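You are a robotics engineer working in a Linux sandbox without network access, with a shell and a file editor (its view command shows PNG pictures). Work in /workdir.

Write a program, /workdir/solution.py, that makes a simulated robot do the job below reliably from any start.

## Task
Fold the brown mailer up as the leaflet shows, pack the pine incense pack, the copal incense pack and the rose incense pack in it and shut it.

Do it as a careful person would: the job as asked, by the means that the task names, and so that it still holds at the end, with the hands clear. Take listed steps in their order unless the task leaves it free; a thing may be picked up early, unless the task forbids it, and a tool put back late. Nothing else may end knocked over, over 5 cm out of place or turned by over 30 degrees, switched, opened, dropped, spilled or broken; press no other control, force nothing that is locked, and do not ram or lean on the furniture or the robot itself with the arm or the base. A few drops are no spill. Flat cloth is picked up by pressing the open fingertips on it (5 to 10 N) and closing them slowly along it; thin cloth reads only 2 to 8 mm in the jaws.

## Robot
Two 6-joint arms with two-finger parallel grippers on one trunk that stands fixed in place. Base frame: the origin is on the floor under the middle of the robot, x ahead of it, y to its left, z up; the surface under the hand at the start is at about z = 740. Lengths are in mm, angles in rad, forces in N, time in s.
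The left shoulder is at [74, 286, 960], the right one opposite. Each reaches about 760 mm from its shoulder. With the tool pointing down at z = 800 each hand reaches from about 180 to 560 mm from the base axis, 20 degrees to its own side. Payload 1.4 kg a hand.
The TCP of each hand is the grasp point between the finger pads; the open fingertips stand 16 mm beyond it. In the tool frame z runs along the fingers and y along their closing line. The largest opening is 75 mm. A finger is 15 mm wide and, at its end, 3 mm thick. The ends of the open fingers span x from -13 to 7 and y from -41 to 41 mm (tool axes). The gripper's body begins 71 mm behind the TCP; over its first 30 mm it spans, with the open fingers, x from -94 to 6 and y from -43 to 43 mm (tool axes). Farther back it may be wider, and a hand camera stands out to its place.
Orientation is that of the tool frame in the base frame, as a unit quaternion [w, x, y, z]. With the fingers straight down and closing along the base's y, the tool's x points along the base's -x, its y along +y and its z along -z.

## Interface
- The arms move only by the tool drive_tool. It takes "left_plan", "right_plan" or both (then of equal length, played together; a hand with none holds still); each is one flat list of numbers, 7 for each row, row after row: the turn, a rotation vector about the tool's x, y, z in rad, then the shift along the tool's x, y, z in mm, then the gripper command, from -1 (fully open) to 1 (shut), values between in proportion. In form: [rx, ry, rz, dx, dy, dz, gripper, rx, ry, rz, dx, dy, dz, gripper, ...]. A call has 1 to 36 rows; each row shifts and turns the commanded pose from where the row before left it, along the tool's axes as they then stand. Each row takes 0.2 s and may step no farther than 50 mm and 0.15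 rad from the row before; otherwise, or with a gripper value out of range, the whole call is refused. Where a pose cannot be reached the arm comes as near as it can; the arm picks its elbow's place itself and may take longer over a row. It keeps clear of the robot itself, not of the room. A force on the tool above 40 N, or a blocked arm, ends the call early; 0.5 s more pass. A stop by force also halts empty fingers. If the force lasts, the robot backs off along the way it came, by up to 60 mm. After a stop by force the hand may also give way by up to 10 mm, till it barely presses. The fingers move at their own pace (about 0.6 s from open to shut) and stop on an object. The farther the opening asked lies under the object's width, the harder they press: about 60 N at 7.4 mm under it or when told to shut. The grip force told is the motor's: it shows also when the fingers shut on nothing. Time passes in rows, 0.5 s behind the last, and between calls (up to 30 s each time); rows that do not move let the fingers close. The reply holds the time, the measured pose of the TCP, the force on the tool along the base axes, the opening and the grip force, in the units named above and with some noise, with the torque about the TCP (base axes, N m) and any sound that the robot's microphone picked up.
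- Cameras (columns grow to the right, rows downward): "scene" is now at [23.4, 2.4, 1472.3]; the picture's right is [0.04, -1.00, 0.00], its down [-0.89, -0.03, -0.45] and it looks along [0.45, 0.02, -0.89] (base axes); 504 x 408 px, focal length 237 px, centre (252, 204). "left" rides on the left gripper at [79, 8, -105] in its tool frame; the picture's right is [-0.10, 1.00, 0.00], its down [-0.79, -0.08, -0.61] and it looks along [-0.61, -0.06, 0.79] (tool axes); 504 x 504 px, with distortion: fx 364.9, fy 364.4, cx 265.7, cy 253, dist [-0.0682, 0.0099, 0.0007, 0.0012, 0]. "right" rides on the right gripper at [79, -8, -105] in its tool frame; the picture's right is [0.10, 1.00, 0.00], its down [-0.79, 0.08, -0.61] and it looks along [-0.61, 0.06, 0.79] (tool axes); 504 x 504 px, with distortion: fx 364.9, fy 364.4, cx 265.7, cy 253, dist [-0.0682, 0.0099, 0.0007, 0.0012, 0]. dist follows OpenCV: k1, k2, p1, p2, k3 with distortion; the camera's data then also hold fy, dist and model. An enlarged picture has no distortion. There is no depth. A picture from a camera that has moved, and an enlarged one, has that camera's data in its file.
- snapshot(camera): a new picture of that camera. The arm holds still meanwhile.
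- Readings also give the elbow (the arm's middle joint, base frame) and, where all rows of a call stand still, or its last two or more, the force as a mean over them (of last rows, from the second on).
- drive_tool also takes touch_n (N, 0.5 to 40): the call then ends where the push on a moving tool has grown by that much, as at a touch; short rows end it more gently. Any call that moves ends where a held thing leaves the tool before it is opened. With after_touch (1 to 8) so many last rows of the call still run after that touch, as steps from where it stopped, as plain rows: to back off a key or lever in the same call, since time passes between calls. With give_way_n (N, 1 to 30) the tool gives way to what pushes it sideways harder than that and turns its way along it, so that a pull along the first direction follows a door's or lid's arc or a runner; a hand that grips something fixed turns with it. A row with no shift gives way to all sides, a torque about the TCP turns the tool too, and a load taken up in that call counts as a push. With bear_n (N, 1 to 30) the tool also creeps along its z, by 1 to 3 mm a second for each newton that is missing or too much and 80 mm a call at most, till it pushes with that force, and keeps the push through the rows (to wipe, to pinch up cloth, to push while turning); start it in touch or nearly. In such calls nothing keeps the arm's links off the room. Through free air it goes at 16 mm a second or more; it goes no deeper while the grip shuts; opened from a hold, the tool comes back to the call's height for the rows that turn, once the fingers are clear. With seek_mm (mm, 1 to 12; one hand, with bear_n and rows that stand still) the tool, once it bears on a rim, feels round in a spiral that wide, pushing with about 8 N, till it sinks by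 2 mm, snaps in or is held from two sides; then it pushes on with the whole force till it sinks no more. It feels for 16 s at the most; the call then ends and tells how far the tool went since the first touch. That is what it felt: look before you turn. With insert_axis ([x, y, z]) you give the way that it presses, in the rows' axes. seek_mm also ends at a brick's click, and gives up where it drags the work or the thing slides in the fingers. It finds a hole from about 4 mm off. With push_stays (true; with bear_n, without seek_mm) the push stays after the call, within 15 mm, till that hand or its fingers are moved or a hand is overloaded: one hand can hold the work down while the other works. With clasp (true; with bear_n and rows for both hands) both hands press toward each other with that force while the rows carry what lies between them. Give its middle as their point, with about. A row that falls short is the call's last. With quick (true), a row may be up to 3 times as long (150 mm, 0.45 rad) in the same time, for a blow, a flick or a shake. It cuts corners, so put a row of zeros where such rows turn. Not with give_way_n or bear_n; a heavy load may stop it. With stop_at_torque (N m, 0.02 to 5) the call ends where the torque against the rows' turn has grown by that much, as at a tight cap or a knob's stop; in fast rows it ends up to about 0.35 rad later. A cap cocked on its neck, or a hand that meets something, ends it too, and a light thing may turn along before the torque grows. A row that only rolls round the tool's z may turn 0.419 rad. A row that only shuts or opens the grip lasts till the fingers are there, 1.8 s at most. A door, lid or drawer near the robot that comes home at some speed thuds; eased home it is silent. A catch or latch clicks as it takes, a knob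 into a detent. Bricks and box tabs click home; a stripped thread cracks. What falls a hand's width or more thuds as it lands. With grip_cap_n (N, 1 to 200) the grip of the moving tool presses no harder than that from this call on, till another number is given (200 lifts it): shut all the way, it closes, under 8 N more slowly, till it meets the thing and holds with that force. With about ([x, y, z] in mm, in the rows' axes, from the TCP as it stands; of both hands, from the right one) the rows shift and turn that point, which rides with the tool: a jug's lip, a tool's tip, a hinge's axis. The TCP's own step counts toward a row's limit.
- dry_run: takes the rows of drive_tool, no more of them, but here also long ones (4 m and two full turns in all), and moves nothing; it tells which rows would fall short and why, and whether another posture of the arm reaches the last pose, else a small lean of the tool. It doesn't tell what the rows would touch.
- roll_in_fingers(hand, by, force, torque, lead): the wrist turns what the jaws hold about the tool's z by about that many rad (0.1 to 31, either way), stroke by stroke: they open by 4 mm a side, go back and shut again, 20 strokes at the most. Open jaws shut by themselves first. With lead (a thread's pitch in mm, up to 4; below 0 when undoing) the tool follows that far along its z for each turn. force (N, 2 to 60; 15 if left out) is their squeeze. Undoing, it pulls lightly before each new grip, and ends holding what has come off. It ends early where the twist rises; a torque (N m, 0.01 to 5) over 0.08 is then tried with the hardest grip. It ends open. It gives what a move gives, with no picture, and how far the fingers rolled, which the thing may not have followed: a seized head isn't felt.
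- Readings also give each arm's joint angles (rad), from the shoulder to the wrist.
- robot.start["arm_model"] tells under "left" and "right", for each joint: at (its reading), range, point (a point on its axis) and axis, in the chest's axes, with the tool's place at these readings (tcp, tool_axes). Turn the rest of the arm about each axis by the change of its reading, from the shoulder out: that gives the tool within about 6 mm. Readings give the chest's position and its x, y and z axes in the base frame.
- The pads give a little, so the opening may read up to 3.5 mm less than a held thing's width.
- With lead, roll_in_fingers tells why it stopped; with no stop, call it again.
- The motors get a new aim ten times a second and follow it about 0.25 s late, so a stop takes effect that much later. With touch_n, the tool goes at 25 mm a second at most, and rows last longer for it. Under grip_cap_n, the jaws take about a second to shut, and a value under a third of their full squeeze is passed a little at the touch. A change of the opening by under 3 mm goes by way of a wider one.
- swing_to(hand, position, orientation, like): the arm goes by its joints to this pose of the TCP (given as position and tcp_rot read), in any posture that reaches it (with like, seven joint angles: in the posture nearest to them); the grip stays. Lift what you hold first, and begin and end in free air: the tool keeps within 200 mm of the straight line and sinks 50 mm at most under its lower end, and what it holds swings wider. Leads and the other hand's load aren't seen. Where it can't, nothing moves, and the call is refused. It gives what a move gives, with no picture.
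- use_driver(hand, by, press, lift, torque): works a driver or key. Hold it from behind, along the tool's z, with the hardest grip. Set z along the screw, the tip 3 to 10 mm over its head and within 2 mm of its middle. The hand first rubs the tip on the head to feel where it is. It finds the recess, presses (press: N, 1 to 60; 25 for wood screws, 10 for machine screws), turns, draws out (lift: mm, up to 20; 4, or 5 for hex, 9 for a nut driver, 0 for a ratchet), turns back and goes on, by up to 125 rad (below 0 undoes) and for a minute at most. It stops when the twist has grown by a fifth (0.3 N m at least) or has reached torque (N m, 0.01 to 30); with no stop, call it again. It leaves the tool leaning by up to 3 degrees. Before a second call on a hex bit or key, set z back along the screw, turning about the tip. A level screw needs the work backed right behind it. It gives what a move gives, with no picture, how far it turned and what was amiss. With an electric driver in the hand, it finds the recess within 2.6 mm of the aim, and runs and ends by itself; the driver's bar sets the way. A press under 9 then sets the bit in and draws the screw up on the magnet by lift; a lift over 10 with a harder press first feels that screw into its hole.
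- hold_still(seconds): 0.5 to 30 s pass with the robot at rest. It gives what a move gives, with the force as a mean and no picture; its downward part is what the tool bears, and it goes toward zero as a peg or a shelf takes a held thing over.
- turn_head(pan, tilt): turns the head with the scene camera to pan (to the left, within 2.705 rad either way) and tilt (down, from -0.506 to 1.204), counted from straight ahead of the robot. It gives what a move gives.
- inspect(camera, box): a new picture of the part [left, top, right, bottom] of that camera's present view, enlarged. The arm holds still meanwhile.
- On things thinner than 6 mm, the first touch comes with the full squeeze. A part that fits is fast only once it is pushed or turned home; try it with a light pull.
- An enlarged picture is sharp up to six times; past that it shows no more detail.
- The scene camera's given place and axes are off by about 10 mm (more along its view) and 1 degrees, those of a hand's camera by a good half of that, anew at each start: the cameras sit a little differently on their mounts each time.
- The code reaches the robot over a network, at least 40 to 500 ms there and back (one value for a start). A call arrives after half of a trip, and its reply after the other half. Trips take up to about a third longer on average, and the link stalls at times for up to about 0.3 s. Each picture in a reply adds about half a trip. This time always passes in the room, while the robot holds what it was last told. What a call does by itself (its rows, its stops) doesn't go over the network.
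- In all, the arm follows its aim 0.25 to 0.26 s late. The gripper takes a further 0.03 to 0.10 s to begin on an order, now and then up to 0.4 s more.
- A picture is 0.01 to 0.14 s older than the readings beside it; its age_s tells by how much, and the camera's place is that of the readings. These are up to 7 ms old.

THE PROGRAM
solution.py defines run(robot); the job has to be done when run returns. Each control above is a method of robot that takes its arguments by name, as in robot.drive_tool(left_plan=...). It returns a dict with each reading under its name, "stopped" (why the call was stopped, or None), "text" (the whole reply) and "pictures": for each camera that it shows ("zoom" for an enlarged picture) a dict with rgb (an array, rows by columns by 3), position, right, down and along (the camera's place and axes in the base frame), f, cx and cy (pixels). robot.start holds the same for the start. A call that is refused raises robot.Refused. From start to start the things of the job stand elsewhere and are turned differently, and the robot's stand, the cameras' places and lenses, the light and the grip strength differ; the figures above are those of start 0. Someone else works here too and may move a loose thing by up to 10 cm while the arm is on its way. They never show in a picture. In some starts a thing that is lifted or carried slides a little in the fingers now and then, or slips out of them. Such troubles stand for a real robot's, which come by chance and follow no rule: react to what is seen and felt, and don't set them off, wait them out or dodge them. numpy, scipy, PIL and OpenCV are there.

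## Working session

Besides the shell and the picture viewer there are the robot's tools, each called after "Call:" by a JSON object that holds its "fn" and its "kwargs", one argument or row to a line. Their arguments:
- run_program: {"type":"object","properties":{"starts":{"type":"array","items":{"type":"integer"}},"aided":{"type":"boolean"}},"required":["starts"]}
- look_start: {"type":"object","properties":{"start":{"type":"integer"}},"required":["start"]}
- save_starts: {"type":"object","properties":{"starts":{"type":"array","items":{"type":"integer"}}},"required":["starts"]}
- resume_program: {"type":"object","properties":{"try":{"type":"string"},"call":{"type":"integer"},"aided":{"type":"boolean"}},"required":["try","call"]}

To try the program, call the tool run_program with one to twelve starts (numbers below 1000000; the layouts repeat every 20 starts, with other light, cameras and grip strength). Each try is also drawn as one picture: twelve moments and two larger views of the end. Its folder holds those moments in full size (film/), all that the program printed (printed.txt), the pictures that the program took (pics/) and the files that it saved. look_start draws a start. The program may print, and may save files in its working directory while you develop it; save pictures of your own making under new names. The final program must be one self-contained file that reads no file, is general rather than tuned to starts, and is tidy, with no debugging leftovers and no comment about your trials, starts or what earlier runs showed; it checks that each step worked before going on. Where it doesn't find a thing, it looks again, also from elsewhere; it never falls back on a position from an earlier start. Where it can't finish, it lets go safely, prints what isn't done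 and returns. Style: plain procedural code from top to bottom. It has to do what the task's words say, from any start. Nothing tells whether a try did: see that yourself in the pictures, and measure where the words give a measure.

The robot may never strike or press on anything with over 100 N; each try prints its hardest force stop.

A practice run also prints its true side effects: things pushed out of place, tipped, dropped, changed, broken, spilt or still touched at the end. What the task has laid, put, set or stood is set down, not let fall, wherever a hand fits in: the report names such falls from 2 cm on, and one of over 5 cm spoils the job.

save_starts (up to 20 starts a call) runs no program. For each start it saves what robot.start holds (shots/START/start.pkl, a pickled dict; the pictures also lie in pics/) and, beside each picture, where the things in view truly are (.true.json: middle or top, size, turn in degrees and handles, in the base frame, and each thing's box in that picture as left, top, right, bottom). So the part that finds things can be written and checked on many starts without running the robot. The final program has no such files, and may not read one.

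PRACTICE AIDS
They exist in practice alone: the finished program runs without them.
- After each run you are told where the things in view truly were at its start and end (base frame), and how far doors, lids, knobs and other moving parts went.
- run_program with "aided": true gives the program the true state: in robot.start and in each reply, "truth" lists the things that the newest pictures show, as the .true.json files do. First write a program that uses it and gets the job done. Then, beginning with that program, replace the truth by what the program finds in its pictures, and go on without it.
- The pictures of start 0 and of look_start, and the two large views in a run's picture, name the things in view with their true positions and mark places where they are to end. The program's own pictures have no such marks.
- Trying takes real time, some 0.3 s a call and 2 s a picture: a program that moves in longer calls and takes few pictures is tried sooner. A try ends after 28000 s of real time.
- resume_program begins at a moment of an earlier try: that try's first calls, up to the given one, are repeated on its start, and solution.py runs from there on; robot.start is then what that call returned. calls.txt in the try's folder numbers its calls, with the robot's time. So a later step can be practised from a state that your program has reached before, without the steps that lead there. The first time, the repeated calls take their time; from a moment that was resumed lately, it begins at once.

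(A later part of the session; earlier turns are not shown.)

View /workdir/pics/a.png

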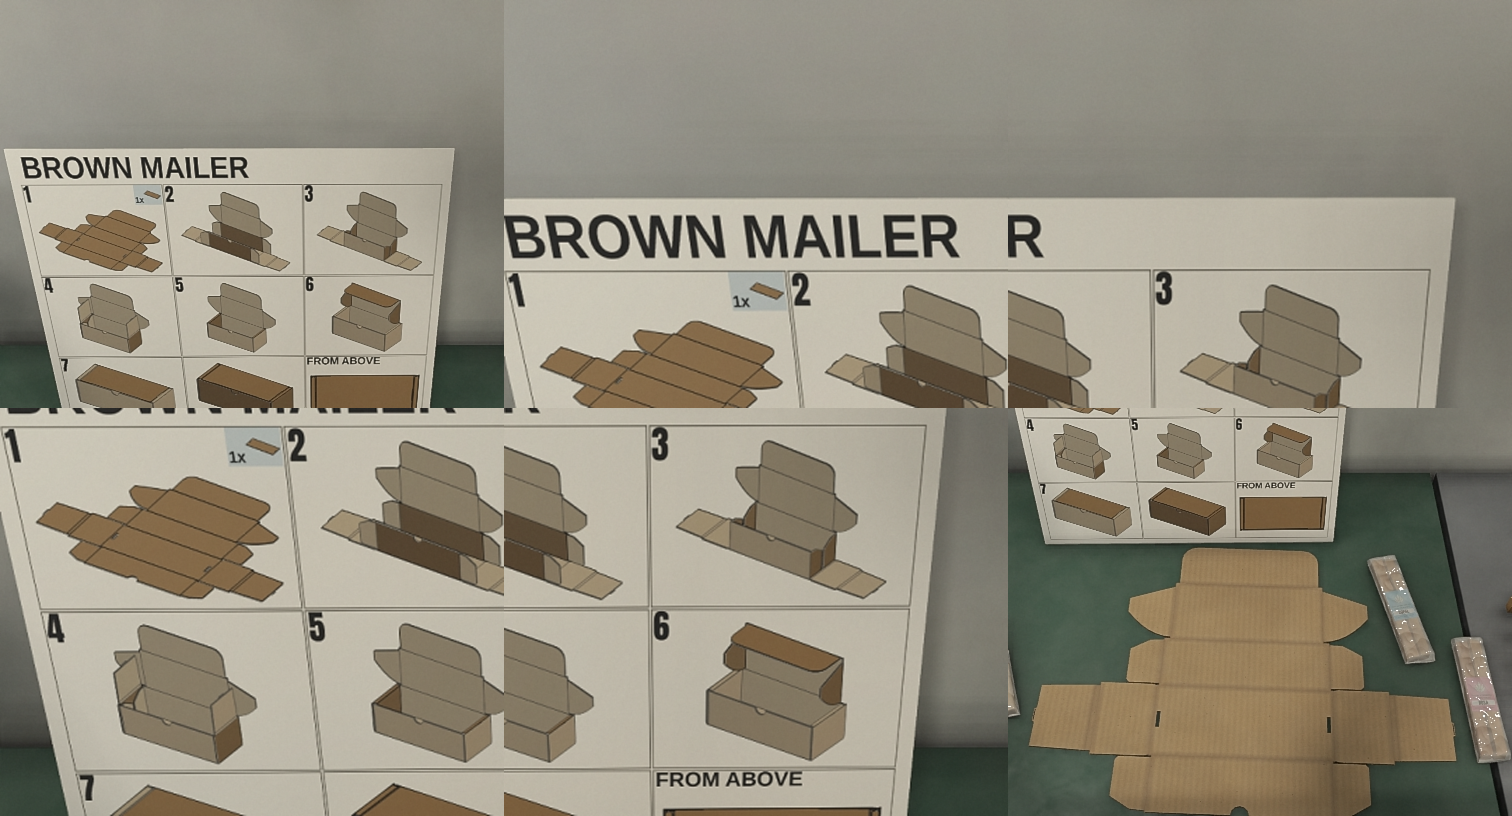

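View /workdir/runs/003_start3/film.png

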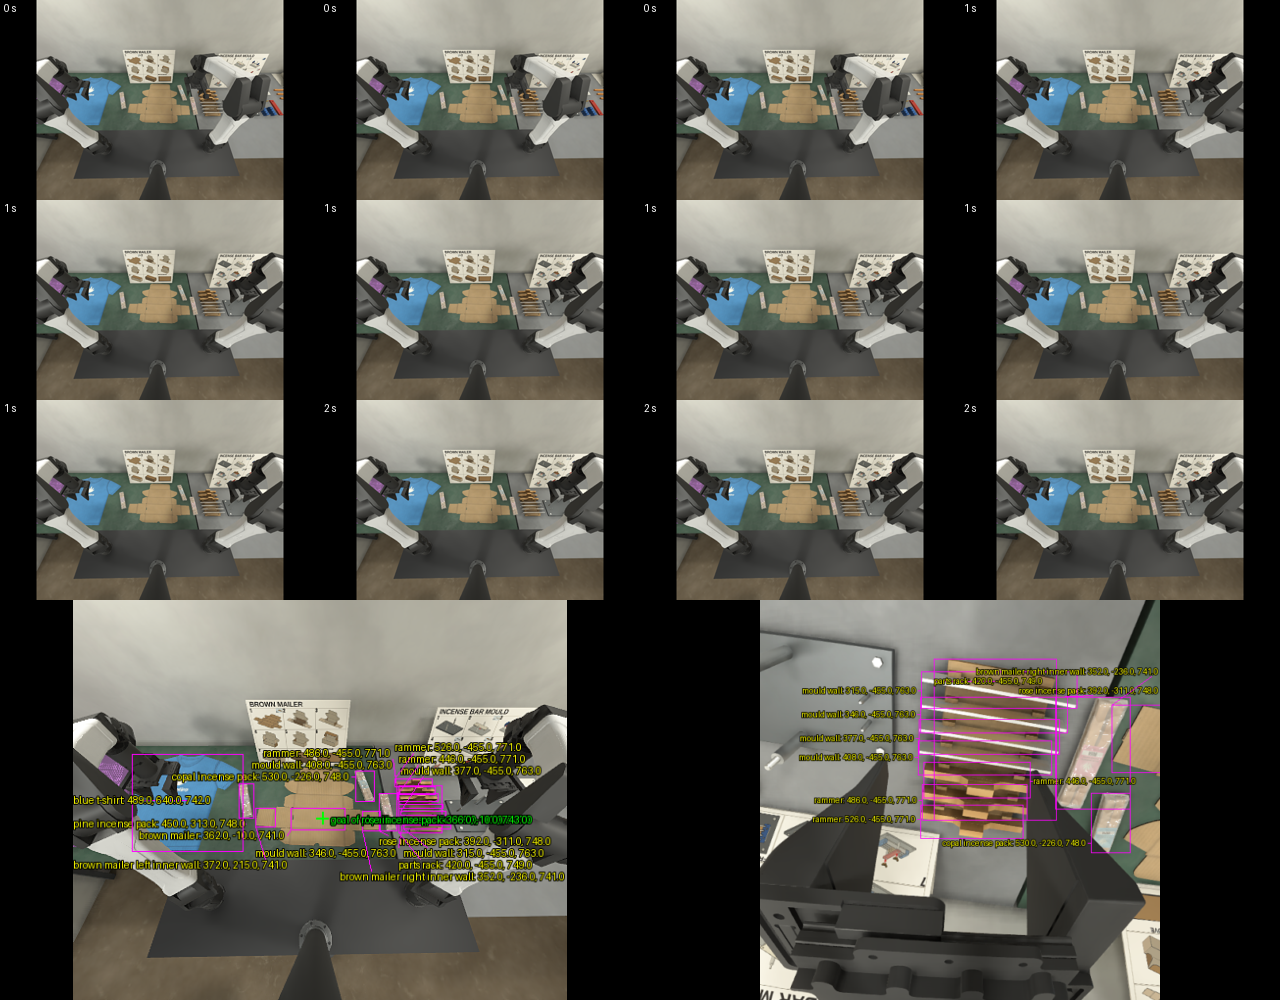

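```bash
cd /workdir; cat > geo.py <<'E'
import json,glob,pickle,numpy as np
from collections import defaultdict
A=defaultdict(lambda: defaultdict(list))
for s in range(20):
    T={}
    for c in ['scene','left','right']:
        for t in json.load(open(f'shots/{s}/pics/000_{c}.true.json'))['things']: T[t['name']]=t
    m=T['brown mailer']; c=np.array(m['centre'])
    # yaw from pivots
    a=np.radians(m['yaw']+90); R=np.array([[np.cos(a),-np.sin(a),0],[np.sin(a),np.cos(a),0],[0,0,1]])
    for n,t in T.items():
        if n.startswith('brown mailer '):
            for k in ['centre','pivot','top']:
                if k in t: A[n][k].append(R.T@(np.array(t[k])-c))
            if 'handles' in t: A[n]['h'].append(R.T@(np.array(t['handles'][0])-c))
            if 'axis' in t: A[n]['axis'].append(R.T@np.array(t['axis'])); A[n]['so'].append(t['shut_open'])
for n in sorted(A):
    print(n[13:],len(A[n].get('centre',[])),{k:np.round(np.mean(v,0),1).tolist() for k,v in A[n].items()})
E
python3 geo.py
cat > solution.py <<'E'
import numpy as np
def run(robot):
    r=robot.swing_to(hand='right',position=[300,-480,1000],orientation=[0,0,1,0])
    for y in [116,132,147]:
      for x in [220,238,256]:
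        r=robot.inspect(camera='scene',box=[x-4,y-2,x+22,y+19])
    for y in [165,195,225]:
      for x in [180,230,280]:
        r=robot.inspect(camera='scene',box=[x,y,x+50,y+40])
E
```

```text
back wall 12 {'centre': [83.2, 0.2, 0.0], 'pivot': [47.6, 0.1, 0.0], 'axis': [0.0, -1.0, 0.0], 'so': [90.0, 0.0]}
front wall 14 {'centre': [-82.8, 0.0, 0.0], 'pivot': [-47.4, 0.0, 0.0], 'axis': [-0.0, 1.0, 0.0], 'so': [90.0, 0.0]}
inside 0 {'top': [3.9, 0.0, 2.0]}
left back ear 15 {'centre': [81.1, 131.0, 0.0], 'pivot': [83.5, 110.1, 0.0], 'h': [77.6, 145.6, 0.0], 'axis': [1.0, 0.0, 0.0], 'so': [90.0, 0.0]}
left front ear 17 {'centre': [-81.3, 130.7, 0.0], 'pivot': [-83.7, 109.9, 0.0], 'h': [-77.9, 145.3, 0.0], 'axis': [1.0, 0.0, 0.0], 'so': [90.0, 0.0]}
left inner wall 11 {'centre': [-0.6, 225.7, 0.0], 'pivot': [-0.5, 191.1, 0.0], 'h': [-0.4, 253.3, 0.0], 'axis': [1.0, 0.0, 0.0], 'so': [90.0, 0.0]}
left lid wing 4 {'centre': [162.8, 128.3, 0.0], 'pivot': [162.6, 102.1, 0.0], 'h': [170.6, 156.0, 0.0], 'axis': [1.0, 0.0, 0.0], 'so': [90.0, 0.0]}
left outer wall 19 {'centre': [-0.1, 149.1, 0.0], 'pivot': [0.0, 113.4, 0.0], 'axis': [1.0, 0.0, 0.0], 'so': [90.0, 0.0]}
left wall top 18 {'centre': [-0.2, 187.8, 0.0], 'pivot': [-0.1, 184.4, 0.0], 'axis': [1.0, 0.0, 0.0], 'so': [90.0, 0.0]}
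lid 3 {'centre': [164.4, 0.4, 0.0], 'pivot': [118.7, 0.5, 0.0], 'axis': [0.0, -1.0, 0.0], 'so': [90.0, 0.0]}
right back ear 10 {'centre': [81.5, -130.7, 0.0], 'pivot': [83.8, -109.7, 0.0], 'h': [77.8, -145.3, 0.0], 'axis': [-1.0, -0.0, 0.0], 'so': [90.0, 0.0]}
right front ear 10 {'centre': [-81.5, -130.6, 0.0], 'pivot': [-83.9, -109.8, 0.0], 'h': [-77.8, -145.4, 0.0], 'axis': [-1.0, 0.0, 0.0], 'so': [90.0, 0.0]}
right inner wall 14 {'centre': [0.1, -225.7, 0.0], 'pivot': [-0.1, -191.1, 0.0], 'h': [-0.0, -253.1, 0.0], 'axis': [-1.0, -0.0, 0.0], 'so': [90.0, 0.0]}
right lid wing 8 {'centre': [163.5, -127.7, 0.0], 'pivot': [163.1, -101.8, 0.0], 'h': [171.2, -155.8, 0.0], 'axis': [-1.0, -0.0, 0.0], 'so': [90.0, 0.0]}
right outer wall 13 {'centre': [0.0, -149.0, 0.0], 'pivot': [0.1, -113.2, 0.0], 'axis': [-1.0, -0.0, 0.0], 'so': [90.0, 0.0]}
right wall top 13 {'centre': [-0.2, -187.7, 0.0], 'pivot': [-0.2, -184.3, 0.0], 'axis': [-1.0, 0.0, 0.0], 'so': [90.0, 0.0]}
tuck flap 1 {'centre': [242.4, 2.0, 0.0], 'pivot': [210.6, 2.1, 0.0], 'h': [267.0, 2.7, 0.0], 'axis': [0.0, -1.0, 0.0], 'so': [90.0, 0.0]}
```

Call:
{"fn": "run_program", "kwargs": {
  "starts": [3]
}}

```text
start 3: the program ran to its end; ended at 4 s after 19 calls; force stops 0; side effects: none; picture: runs/004_start3/film.png
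truly, at the start (base frame, mm): brown mailer middle [362.0, -10.0, 741.0], turned -93.0 degrees; pine incense pack middle [450.0, 313.0, 748.0], turned -72.0 degrees; brown mailer inside top [366.0, -10.0, 743.0], turned -93.0 degrees; copal incense pack middle [530.0, -226.0, 748.0], turned -79.0 degrees; rose incense pack middle [392.0, -311.0, 748.0], turned -89.0 degrees; brown mailer right inner wall middle [352.0, -236.0, 741.0], turned to -0.0 degrees (shut 90.0, open 0.0); brown mailer right wall top middle [353.0, -198.0, 741.0], turned to -0.0 degrees (shut 90.0, open 0.0); brown mailer right outer wall middle [355.0, -159.0, 741.0], turned to -0.0 degrees (shut 90.0, open 0.0); brown mailer right back ear middle [437.0, -145.0, 741.0], turned to 0.0 degrees (shut 90.0, open 0.0); brown mailer right front ear middle [275.0, -137.0, 741.0], turned to -0.0 degrees (shut 90.0, open 0.0); brown mailer right lid wing middle [519.0, -145.0, 741.0], turned to 0.0 degrees (shut 90.0, open 0.0); mould wall middle [377.0, -455.0, 763.0], turned -90.0 degrees; blue t-shirt middle [489.0, 640.0, 742.0], its own corners (two of the hem, then the upper outer ends) [[229.0, 822.0, 742.0], [229.0, 458.0, 743.0], [616.0, 365.0, 743.0], [616.0, 915.0, 743.0]], the middle of its top edge [713.0, 640.0, 742.0], 100% lying open; mould wall middle [346.0, -455.0, 763.0], turned -90.0 degrees; mould wall middle [408.0, -455.0, 763.0], turned -90.0 degrees; mould wall middle [315.0, -455.0, 763.0], turned -90.0 degrees
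truly, at the end (base frame, mm): brown mailer middle [362.0, -10.0, 741.0], turned -93.0 degrees; pine incense pack middle [450.0, 313.0, 748.0], turned -72.0 degrees; brown mailer inside top [366.0, -10.0, 743.0], turned -93.0 degrees; copal incense pack middle [530.0, -226.0, 748.0], turned -79.0 degrees; rose incense pack middle [392.0, -311.0, 748.0], turned -89.0 degrees; mould wall middle [315.0, -455.0, 763.0], turned -90.0 degrees; mould wall middle [346.0, -455.0, 763.0], turned -90.0 degrees; mould wall middle [377.0, -455.0, 763.0], turned -90.0 degrees; mould wall middle [408.0, -455.0, 763.0], turned -90.0 degrees; rammer middle [446.0, -455.0, 771.0], turned -90.0 degrees; parts rack middle [420.0, -455.0, 749.0], turned -90.0 degrees; blue t-shirt middle [489.0, 640.0, 742.0], its own corners (two of the hem, then the upper outer ends) [[229.0, 822.0, 742.0], [229.0, 458.0, 743.0], [616.0, 365.0, 743.0], [616.0, 915.0, 743.0]], the middle of its top edge [713.0, 640.0, 742.0], 100% lying open; rammer middle [486.0, -455.0, 771.0], turned -90.0 degrees; rammer middle [526.0, -455.0, 771.0], turned -90.0 degrees; brown mailer left inner wall middle [372.0, 215.0, 741.0], turned to -0.0 degrees (shut 90.0, open 0.0); brown mailer right inner wall middle [352.0, -236.0, 741.0], turned to -0.0 degrees (shut 90.0, open 0.0)
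truly, parts that move: brown mailer right inner wall turns from 90 (shut) to 0 (open) degrees: -0 at the start, -0 to -0 on the way, -0 at the end; brown mailer right wall top turns from 90 (shut) to 0 (open) degrees: -0 at the start, -0 to -0 on the way, -0 at the end; brown mailer right outer wall turns from 90 (shut) to 0 (open) degrees: -0 at the start, -0 to -0 on the way, -0 at the end; brown mailer right back ear turns from 90 (shut) to 0 (open) degrees: 0 at the start, 0 to 0 on the way, 0 at the end; brown mailer right front ear turns from 90 (shut) to 0 (open) degrees: -0 at the start, -0 to -0 on the way, -0 at the end; brown mailer right lid wing turns from 90 (shut) to 0 (open) degrees: 0 at the start, 0 to 0 on the way, 0 at the end; brown mailer left inner wall turns from 90 (shut) to 0 (open) degrees: -0 at the start, -0 to -0 on the way, -0 at the end
```

```bash
cd /workdir; cat > mont.py <<'E'
import sys,glob
from PIL import Image, ImageDraw
def mont(files,out,cols=3,scale=1.0,label=True):
    ims=[Image.open(x).convert('RGB') for x in files]
    w=int(max(m.width for m in ims)*scale);h=int(max(m.height for m in ims)*scale)
    rows=(len(ims)+cols-1)//cols
    W=Image.new('RGB',(w*cols,h*rows))
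    for i,m in enumerate(ims):
        m=m.resize((int(m.width*scale),int(m.height*scale)),Image.LANCZOS)
        if label:
            d=ImageDraw.Draw(m); t=files[i].split('/')[-1][:-4]; d.rectangle([0,0,6*len(t)+4,12],fill=(0,0,0)); d.text((2,0),t,fill=(255,255,0))
        W.paste(m,((i%cols)*w,(i//cols)*h))
    W.save(out)
if __name__=='__main__':
    cols=int(sys.argv[1]);sc=float(sys.argv[2])
    mont(sys.argv[3:],'/workdir/pics/a.png',cols,sc)
E
f=(runs/004_start3/pics/*zoom.png); python3 mont.py 3 1 ${f[@]:0:9}; cp pics/a.png pics/b.png;  python3 mont.py 3 1 ${f[@]:9:9}
```

```text
(no output)
```

View /workdir/pics/b.png

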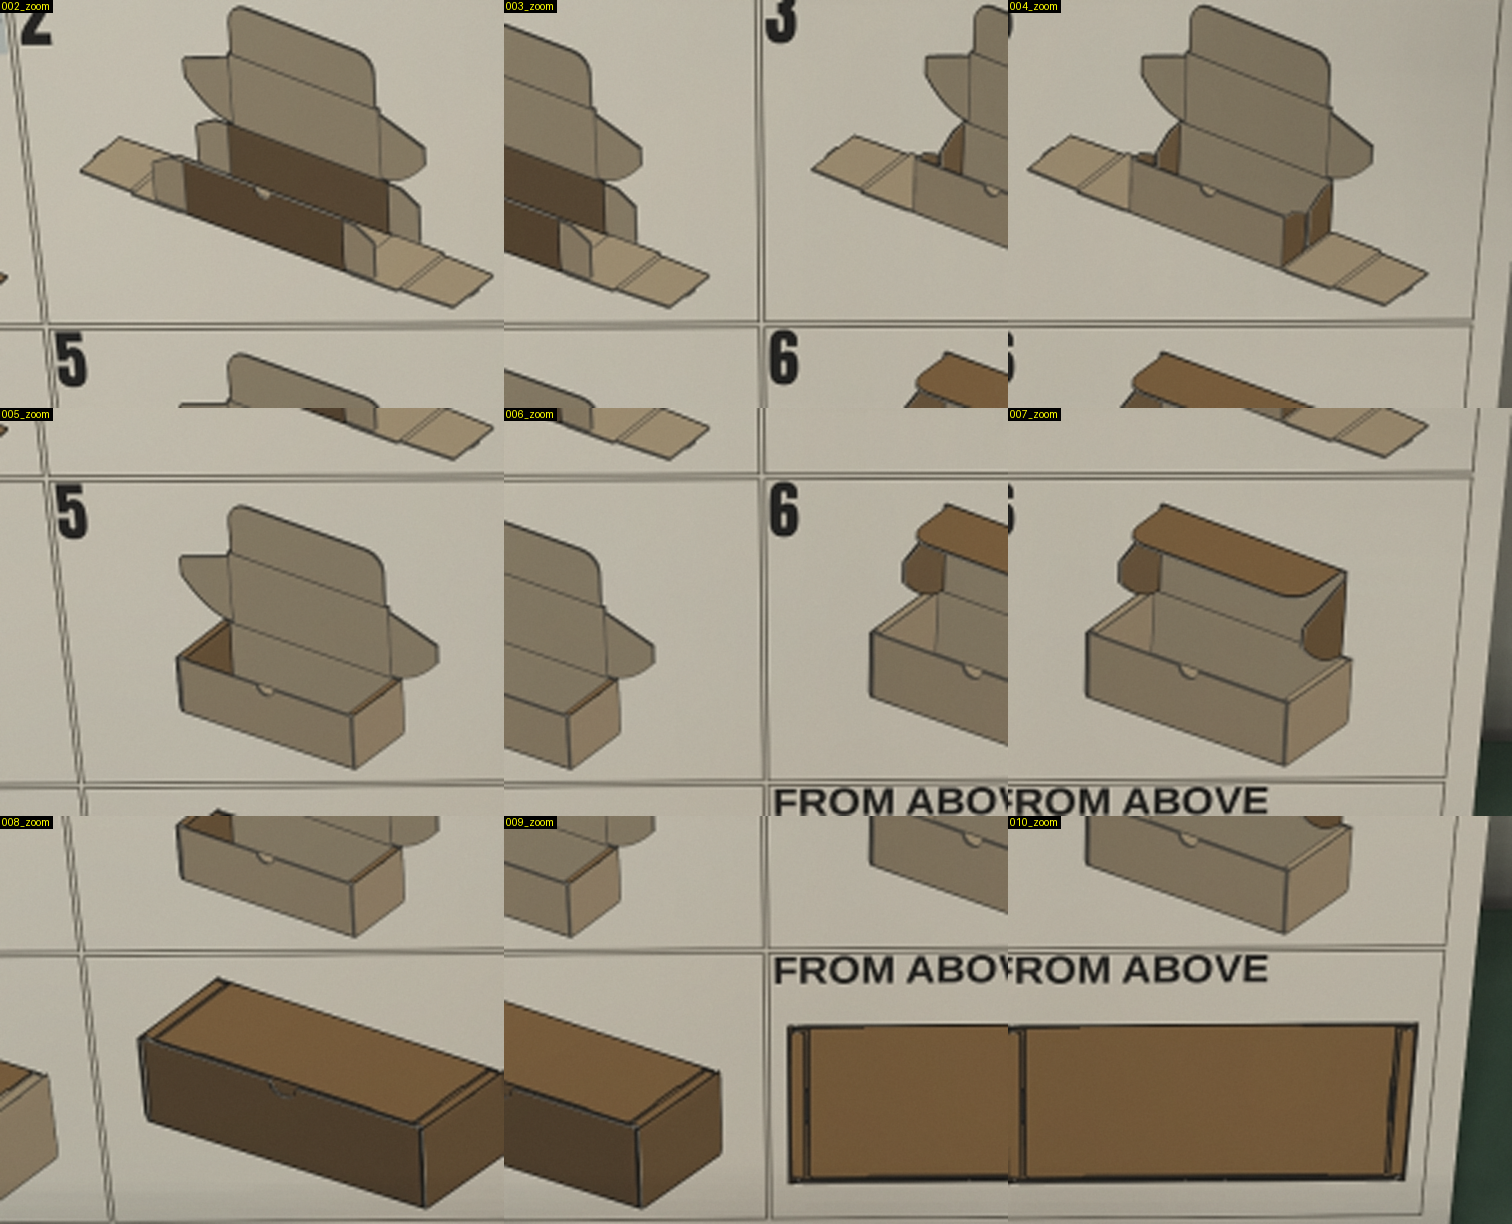

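View /workdir/pics/a.png

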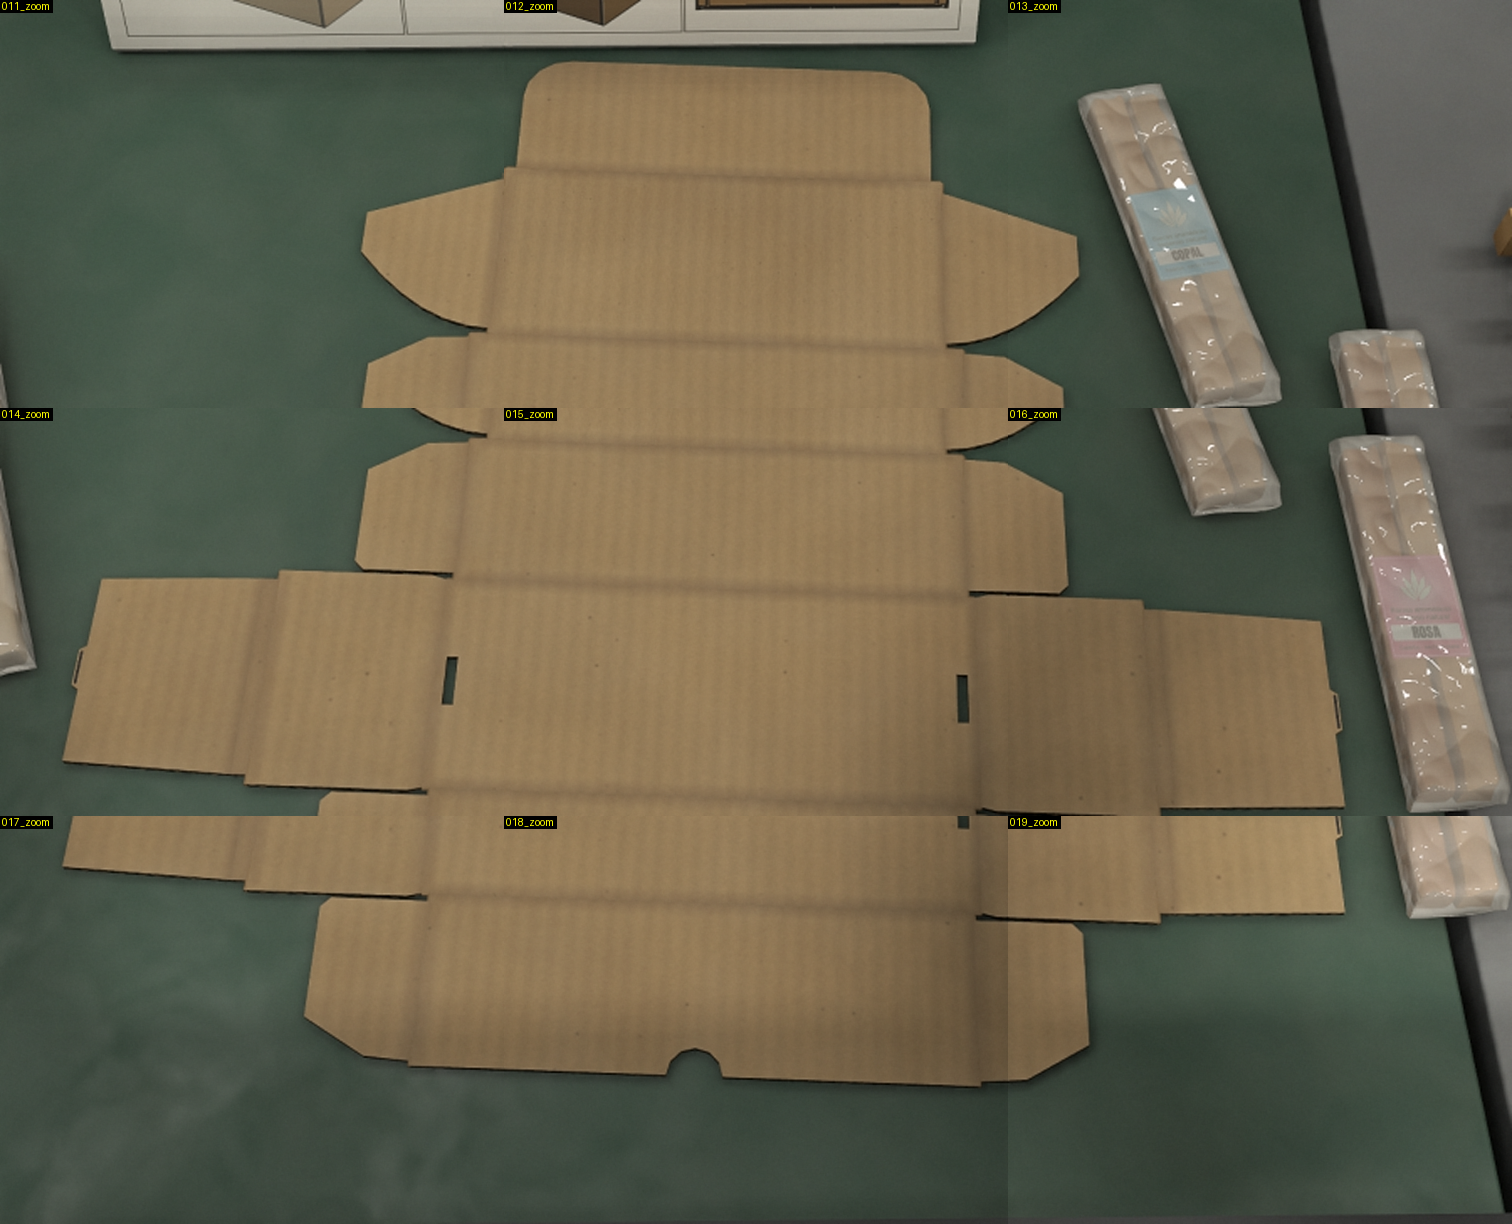

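```bash
cd /workdir
cat > k0.py <<'E'
import numpy as np, pickle, time
from scipy.spatial.transform import Rotation as Rot
def q2R(q): return Rot.from_quat([q[1],q[2],q[3],q[0]]).as_matrix()
def R2q(R):
    x,y,z,w=Rot.from_matrix(R).as_quat(); return [float(w),float(x),float(y),float(z)]
def rv(v): return Rot.from_rotvec(v).as_matrix()
def lg(R): return Rot.from_matrix(R).as_rotvec()
DOWN=np.diag([-1.,1,-1])
def Rz(a): return rv([0,0,np.radians(a)])
def Ry(a): return rv([0,np.radians(a),0])
def Rx(a): return rv([np.radians(a),0,0])
def pose(r,h): return np.array(r[h+'_position'],float), q2R(r[h+'_tcp_rot'])
def rows_between(p0,R0,p1,R1,g,step=30,n=None):
    w=lg(R0.T@R1)
    if n is None: n=int(max(1,np.ceil(np.linalg.norm(p1-p0)/step),np.ceil(np.linalg.norm(w)/0.13)))
    out=[];R=R0
    for i in range(n):
        out+= list(w/n)+list(R.T@(p1-p0)/n)+[g]
        R=R@rv(w/n)
    return [float(x) for x in out]
E
cat k0.py > solution.py; cat >> solution.py <<'E'
def run(robot):
    r=robot.start
    log=[]
    def show(t,r,h='left'):
        p,R=pose(r,h); print(t,r['time'],p,np.degrees(lg(R@DOWN.T)).round(2),r[h+'_force'],r[h+'_opening'],r['stopped'],list(r['pictures']))
    r=robot.swing_to(hand='right',position=[300,-480,1000],orientation=[0,0,1,0])
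    r=robot.swing_to(hand='left',position=[330,100,900],orientation=[0,0,1,0]); show('swing',r)
    for i in range(3):
        r=robot.drive_tool(left_plan=[0,0,0,0,0,0,-1]); show('zero',r)
    for i in range(8):
        r=robot.drive_tool(left_plan=[0,0,0,0,0,1,-1]); show('z+1',r)
    for i in range(8):
        r=robot.drive_tool(left_plan=[0,0,0,0,1,0,-1]); show('y+1',r)
    for i in range(8):
        r=robot.drive_tool(left_plan=[0,0,0,0,-1,0,-1]); show('y-1',r)
    for i in range(3):
        r=robot.drive_tool(left_plan=[0,0,0,0,-20,0,-1]); show('y-20',r)
    for i in range(3):
        r=robot.drive_tool(left_plan=[0,0,0,0,20,0,-1]); show('y+20',r)
    r=robot.hold_still(seconds=2); show('hold',r)
    print(r['text'])
    print(robot.dry_run(left_plan=[0,0,0,0,-400,0,-1])['text'])
    def zoomat(P,half):
        c=robot.start['pictures']['scene']; d=np.array(P)-c['position']; z=d@c['along']
        x=c['cx']+c['f']*(d@c['right'])/z; y=c['cy']+c['f']*(d@c['down'])/z
        hw=half*c['f']/z
        return robot.inspect(camera='scene',box=[int(x-hw),int(y-hw*.81),int(x+hw),int(y+hw*.81)])
    c=robot.start['pictures']['scene']
    P=np.array([420,40,1080.]); d=P-c['position']; d/=np.linalg.norm(d)
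    z=np.array([0,-1.,0]); z-=d*(z@d); z/=np.linalg.norm(z)
    for nm,x in [('a',np.cross(d,z)),('b',-d)]:
      if x[2]<0: x=-x
      R=np.c_[x,np.cross(z,x),z]
      try:
        r=robot.swing_to(hand='left',position=P.tolist(),orientation=R2q(R)); show(nm,r); print(r['left_joint angles'])
        for g in [-1,1]:
            r=robot.drive_tool(left_plan=[0,0,0,0,0,0,g]); show(nm,r)
            zoomat(P-z*100,170); zoomat(P-z*30,60)
      except robot.Refused as e: print(e)
E
```

```text
(no output)
```

Call:
{"fn": "run_program", "kwargs": {
  "starts": [3]
}}

```text
start 3: the program ran to its end; ended at 36 s after 45 calls; force stops 0; side effects: none; picture: runs/005_start3/film.png
truly, at the start (base frame, mm): brown mailer middle [362.0, -10.0, 741.0], turned -93.0 degrees; pine incense pack middle [450.0, 313.0, 748.0], turned -72.0 degrees; brown mailer inside top [366.0, -10.0, 743.0], turned -93.0 degrees; copal incense pack middle [530.0, -226.0, 748.0], turned -79.0 degrees; rose incense pack middle [392.0, -311.0, 748.0], turned -89.0 degrees; brown mailer right inner wall middle [352.0, -236.0, 741.0], turned to -0.0 degrees (shut 90.0, open 0.0); brown mailer right wall top middle [353.0, -198.0, 741.0], turned to -0.0 degrees (shut 90.0, open 0.0); brown mailer right outer wall middle [355.0, -159.0, 741.0], turned to -0.0 degrees (shut 90.0, open 0.0); brown mailer right back ear middle [437.0, -145.0, 741.0], turned to 0.0 degrees (shut 90.0, open 0.0); brown mailer right front ear middle [275.0, -137.0, 741.0], turned to -0.0 degrees (shut 90.0, open 0.0); brown mailer right lid wing middle [519.0, -145.0, 741.0], turned to 0.0 degrees (shut 90.0, open 0.0); mould wall middle [377.0, -455.0, 763.0], turned -90.0 degrees; blue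 t-shirt middle [489.0, 640.0, 742.0], its own corners (two of the hem, then the upper outer ends) [[229.0, 822.0, 742.0], [229.0, 458.0, 743.0], [616.0, 365.0, 743.0], [616.0, 915.0, 743.0]], the middle of its top edge [713.0, 640.0, 742.0], 100% lying open; mould wall middle [346.0, -455.0, 763.0], turned -90.0 degrees; mould wall middle [408.0, -455.0, 763.0], turned -90.0 degrees; mould wall middle [315.0, -455.0, 763.0], turned -90.0 degrees
truly, at the end (base frame, mm): brown mailer middle [362.0, -10.0, 741.0], turned -93.0 degrees; pine incense pack middle [450.0, 313.0, 748.0], turned -72.0 degrees; brown mailer inside top [366.0, -10.0, 743.0], turned -93.0 degrees; copal incense pack middle [530.0, -226.0, 748.0], turned -79.0 degrees; rose incense pack middle [392.0, -311.0, 748.0], turned -89.0 degrees; mould wall middle [315.0, -455.0, 763.0], turned -90.0 degrees; mould wall middle [346.0, -455.0, 763.0], turned -90.0 degrees; mould wall middle [377.0, -455.0, 763.0], turned -90.0 degrees; mould wall middle [408.0, -455.0, 763.0], turned -90.0 degrees; rammer middle [446.0, -455.0, 771.0], turned -90.0 degrees; parts rack middle [420.0, -455.0, 749.0], turned -90.0 degrees; rammer middle [486.0, -455.0, 771.0], turned -90.0 degrees; rammer middle [526.0, -455.0, 771.0], turned -90.0 degrees; brown mailer back wall middle [445.0, -14.0, 741.0], turned to -0.0 degrees (shut 90.0, open 0.0); brown mailer left back ear middle [449.0, 117.0, 741.0], turned to 0.0 degrees (shut 90.0, open 0.0); brown mailer left outer wall middle [369.0, 139.0, 741.0], turned to -0.0 degrees (shut 90.0, open 0.0)
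truly, parts that move: brown mailer right inner wall turns from 90 (shut) to 0 (open) degrees: -0 at the start, -0 to -0 on the way, -0 at the end; brown mailer right wall top turns from 90 (shut) to 0 (open) degrees: -0 at the start, -0 to -0 on the way, -0 at the end; brown mailer right outer wall turns from 90 (shut) to 0 (open) degrees: -0 at the start, -0 to -0 on the way, -0 at the end; brown mailer right back ear turns from 90 (shut) to 0 (open) degrees: 0 at the start, 0 to 0 on the way, 0 at the end; brown mailer right front ear turns from 90 (shut) to 0 (open) degrees: -0 at the start, -0 to -0 on the way, -0 at the end; brown mailer right lid wing turns from 90 (shut) to 0 (open) degrees: 0 at the start, 0 to 0 on the way, 0 at the end; brown mailer left inner wall turns from 90 (shut) to 0 (open) degrees: -0 at the start, -0 to -0 on the way, -0 at the end; brown mailer left front ear turns from 90 (shut) to 0 (open) degrees: -0 at the start, -0 to -0 on the way, -0 at the end
28.6 105.7 890.9] [-0.34  0.46  0.11] [1.2, -1.0, 0.9] 75.1 None []
y-1 19.6 [328.1 105.2 891. ] [-0.34  0.46 -0.11] [1.7, -1.0, -0.1] 75.1 None []
y-1 20.4 [327.9 104.7 891. ] [-0.34  0.46 -0.11] [0.0, -0.3, -0.3] 75.1 None []
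y-1 21.2 [327.8 103.8 891.1] [-0.34  0.46 -0.11] [-0.9, 0.9, -0.6] 75.1 None []
y-1 22.1 [327.7 103.3 891.4] [-0.34  0.34 -0.11] [-0.3, 1.0, -0.5] 75.1 None []
y-1 22.9 [328.8 102.2 892.3] [-0.46  0.23 -0.11] [-1.1, 1.8, -1.0] 75.1 None []
y-1 23.7 [328.9 100.2 893.2] [-0.57  0.   -0.11] [-1.3, 1.1, -0.5] 75.1 None []
y-1 24.5 [328.9 100.2 893. ] [-0.57  0.   -0.11] [-1.6, 1.3, -0.2] 75.1 None []
y-20 25.3 [329.4  80.4 894.5] [-0.57  0.    0.  ] [-3.1, 1.7, 0.5] 75.1 None []
y-20 26.1 [329.1  60.5 892.8] [-0.57  0.   -0.11] [-2.5, 2.3, -0.5] 75.1 None []
y-20 26.9 [329.7  41.  892.5] [-0.57  0.   -0.11] [-3.8, 3.8, -1.5] 75.1 None []
y+20 27.7 [329.5  58.6 890.6] [-0.34  0.34  0.  ] [4.3, -3.5, 1.0] 75.1 None []
y+20 28.5 [329.2  77.9 890.8] [-0.23  0.34  0.11] [3.4, -2.6, 0.4] 75.1 None []
y+20 29.3 [329.1  97.8 891. ] [-0.23  0.34  0.11] [2.6, -2.3, 0.5] 75.1 None []
hold 31.9 [329.1  98.  890.8] [-0.23  0.34  0.11] [2.4, -1.4, -0.7] 75.1 None []
time: 31.9
left_position: [329.1, 98.0, 890.8]
left_tcp_rot: [-0.003, -0.001, 1.0, -0.002]
left_force: [2.4, -1.4, -0.7]
left_mean force: [1.54, -1.57, 0.38]
left_ft_torque: [-0.01, 0.03, 0.0]
left_opening: 75.1
left_grasp_force: 0.0
left_joint angles: [0.571, 0.433, 0.0, 1.655, 1.058, 1.566, 0.572]
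left_elbow: [170.0, 228.9, 1200.0]
right_position: [300.7, -481.3, 997.9]
right_tcp_rot: [-0.003, 0.001, 1.0, -0.001]
right_force: [0.5, 0.0, -0.2]
right_mean force: [0.66, -0.07, -0.24]
right_ft_torque: [-0.03, 0.02, -0.01]
right_opening: 75.1
right_grasp_force: 0.1
right_joint angles: [-0.565, 0.257, 0.0, 1.464, 1.424, 1.576, -0.562]
right_elbow: [134.0, -346.7, 1214.9]
chest position: [-0.1, -0.0, 960.1]
chest axes: [[1.0, 0.0, 0.0], [0.0, 1.0, 0.0], [0.0, 0.0, 1.0]]
head pan, tilt: [0.003, 1.044]
left hand would fall short: row 1 (row 1: joint 4 at its end (1 is at the shoulder); short by 207.0 mm and 0.0 rad; no clear posture reaches the last pose from here)
it found no way there; nothing moved
b 33.4 [ 423.2   41.8 1080.1] [-81.39  30.91  37.99] [0.2, 0.5, 1.3] 75.1 None []
[0.225, 0.332, 0.0, 1.988, -0.433, 0.286, 2.042]
b 34.2 [ 421.6   42.  1079. ] [-81.37  31.46  38.17] [0.1, -0.7, -0.2] 75.1 None []
b 35.7 [ 420.7   42.1 1077.7] [-81.01  31.68  38.12] [-0.8, -0.9, -0.5] 0.0 None []
```

```bash
cd /workdir; head -24 runs/005_start3/printed.txt; python3 mont.py 2 1.3 runs/005_start3/pics/*zoom.png
```

```text
swing 2.8 [332.   99.4 899.5] [-0.57  0.    0.  ] [2.9, -2.0, -0.3] 75.1 None []
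zero 3.6 [331.2  98.2 899.4] [-0.57  0.   -0.23] [1.7, -0.9, 0.3] 75.1 None []
zero 4.4 [331.2  98.3 899.4] [-0.57  0.   -0.23] [2.0, -0.4, 0.2] 75.1 None []
zero 5.2 [331.2  98.3 899.4] [-0.57  0.   -0.23] [1.3, -0.9, 0.0] 75.1 None []
z+1 6.0 [330.   99.1 898.8] [-0.46  0.23 -0.23] [1.8, -1.0, 1.2] 75.1 None []
z+1 6.8 [329.6  98.8 897.7] [-0.46  0.34 -0.23] [1.2, 1.0, -1.0] 75.1 None []
z+1 7.6 [329.8  98.6 897.5] [-0.46  0.23 -0.23] [3.5, -2.8, 0.5] 75.1 None []
z+1 8.4 [329.8  99.  897. ] [-0.46  0.23 -0.23] [0.4, -0.8, -0.2] 75.1 None []
z+1 9.2 [330.2  98.8 896.5] [-0.57  0.11 -0.11] [0.7, 0.2, 0.4] 75.1 None []
z+1 10.0 [329.6  99.4 894.6] [-0.46  0.11 -0.11] [2.0, -0.2, 1.5] 75.1 None []
z+1 10.8 [330.1  99.  894.5] [-0.57  0.   -0.11] [0.4, -0.1, 1.4] 75.1 None []
z+1 11.6 [330.   98.7 894.4] [-0.57  0.   -0.11] [-0.4, 0.4, 0.3] 75.1 None []
y+1 12.4 [330.3  99.8 893.9] [-0.57  0.    0.  ] [3.5, -2.5, 0.0] 75.1 None []
y+1 13.2 [330.1 100.2 893.1] [-0.57  0.11  0.  ] [1.2, 0.3, 1.5] 75.1 None []
y+1 14.0 [328.7 101.4 892.1] [-0.46  0.34  0.  ] [1.5, -1.2, 0.5] 75.1 None []
y+1 14.8 [328.5 102.1 891.5] [-0.34  0.34  0.  ] [0.9, -1.2, 1.1] 75.1 None []
y+1 15.6 [328.4 102.3 891.2] [-0.34  0.34 -0.11] [4.1, -1.8, 0.3] 75.1 None []
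y+1 16.4 [328.4 103.9 891. ] [-0.34  0.46  0.  ] [1.3, -1.4, 1.1] 75.1 None []
y+1 17.2 [327.9 104.9 891.2] [-0.34  0.46  0.  ] [1.8, -0.8, 0.4] 75.1 None []
y+1 18.0 [328.6 105.7 891. ] [-0.34  0.46  0.11] [1.6, -1.1, 0.3] 75.1 None []
y-1 18.8 [328.6 105.7 890.9] [-0.34  0.46  0.11] [1.2, -1.0, 0.9] 75.1 None []
y-1 19.6 [328.1 105.2 891. ] [-0.34  0.46 -0.11] [1.7, -1.0, -0.1] 75.1 None []
y-1 20.4 [327.9 104.7 891. ] [-0.34  0.46 -0.11] [0.0, -0.3, -0.3] 75.1 None []
y-1 21.2 [327.8 103.8 891.1] [-0.34  0.46 -0.11] [-0.9, 0.9, -0.6] 75.1 None []
```

View /workdir/pics/a.png

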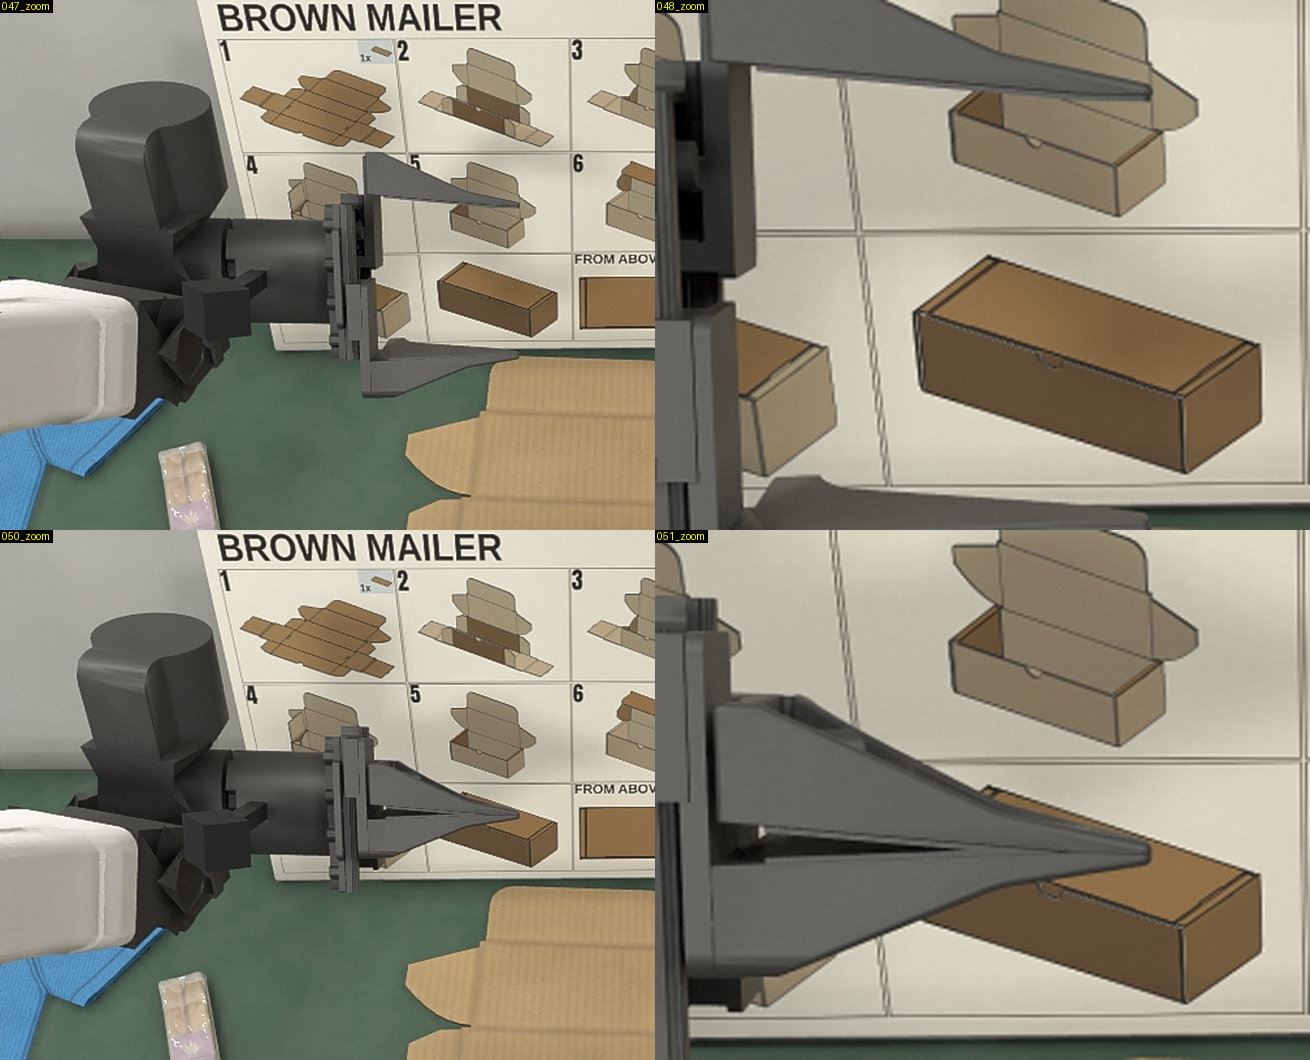

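```bash
cd /workdir; cat > kin.py <<'E'
from k0 import *
np.set_printoptions(precision=2,suppress=True,linewidth=160)
def zero_model(m):
    J=[0,1,3,4,5,6]
    P=np.array(m['point'])[J];A=np.array(m['axis'])[J];q=np.array(m['at'])[J]
    t=np.array(m['tcp']);R=np.array(m['tool_axes'])
    for i in range(6):
        G=rv(-q[i]*A[i]/np.linalg.norm(A[i]))
        for j in range(i+1,6):
            P[j]=P[i]+G@(P[j]-P[i]);A[j]=G@A[j]
        t=P[i]+G@(t-P[i]);R=G@R
    return P,A,t,R
if __name__=='__main__':
  for s in [0,3,7]:
    d=pickle.load(open(f'shots/{s}/start.pkl','rb'))
    for h in ['left','right']:
        P,A,t,R=zero_model(d['arm_model'][h]); print(h); print(np.c_[P,A]); print(t,R.ravel())
E
python3 kin.py
```

```text
left
[[ 60.   300.   -40.9    0.     0.    -1.  ]
 [ 80.02 300.01   0.     0.     1.     0.  ]
 [ 79.97 299.99 263.97   0.     1.     0.  ]
 [ 19.9  299.96 508.97   0.     1.    -0.  ]
 [-19.61 300.07 582.97  -1.     0.    -0.  ]
 [ 19.88 264.77 582.92   0.     1.    -0.  ]]
[ 63.87 133.7  582.93] [ 1. -0.  0.  0.  0. -1.  0.  1.  0.]
right
[[  60.   -300.    -40.9     0.      0.      1.  ]
 [  79.97 -299.94   -0.      0.      1.      0.  ]
 [  80.02 -299.98  264.04    0.      1.      0.  ]
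 [  20.05 -299.96  508.96    0.      1.     -0.  ]
 [ -19.45 -300.01  582.99    1.     -0.     -0.  ]
 [  19.98 -264.73  583.      0.      1.      0.  ]]
[  64.04 -133.75  582.98] [ 1.   -0.    0.01 -0.01  0.    1.   -0.   -1.    0.  ]
left
[[ 60.   300.   -40.9    0.     0.    -1.  ]
 [ 79.98 299.99   0.    -0.     1.     0.  ]
 [ 80.   299.94 264.04  -0.     1.    -0.  ]
 [ 20.05 299.95 509.05  -0.     1.     0.  ]
 [-19.48 299.95 583.06  -1.    -0.     0.  ]
 [ 20.07 264.66 583.13   0.     1.    -0.  ]]
[ 64.08 133.72 583.13] [ 1.  0.  0.  0.  0. -1. -0.  1.  0.]
right
[[  60.   -300.    -40.9     0.      0.      1.  ]
 [  80.03 -299.98    0.      0.      1.      0.  ]
 [  80.04 -299.97  263.96    0.      1.      0.  ]
 [  20.   -299.92  508.93    0.      1.      0.  ]
 [ -19.55 -299.99  582.86    1.     -0.      0.  ]
 [  20.03 -264.63  582.89    0.      1.      0.  ]]
[  63.99 -133.65  582.92] [ 1.  0. -0.  0.  0.  1.  0. -1.  0.]
left
[[ 60.   300.   -40.9    0.     0.    -1.  ]
 [ 80.01 299.98   0.     0.     1.     0.  ]
 [ 79.96 300.01 263.98   0.     1.    -0.  ]
 [ 19.98 300.01 509.03   0.     1.     0.  ]
 [-19.51 300.08 583.03  -1.     0.    -0.  ]
 [ 19.98 264.78 582.94   0.     1.    -0.  ]]
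[ 64.01 133.85 582.93] [ 1. -0. -0. -0.  0. -1.  0.  1.  0.]
right
[[  60.   -300.    -40.9     0.      0.      1.  ]
 [  80.02 -300.01    0.      0.      1.      0.  ]
 [  80.04 -299.96  264.04    0.      1.     -0.  ]
 [  20.08 -299.98  508.98    0.      1.     -0.  ]
 [ -19.44 -300.01  583.03    1.     -0.      0.  ]
 [  20.06 -264.76  583.08    0.      1.     -0.  ]]
[  64.08 -133.75  582.99] [ 1.  0.  0. -0. -0.  1.  0. -1. -0.]
```

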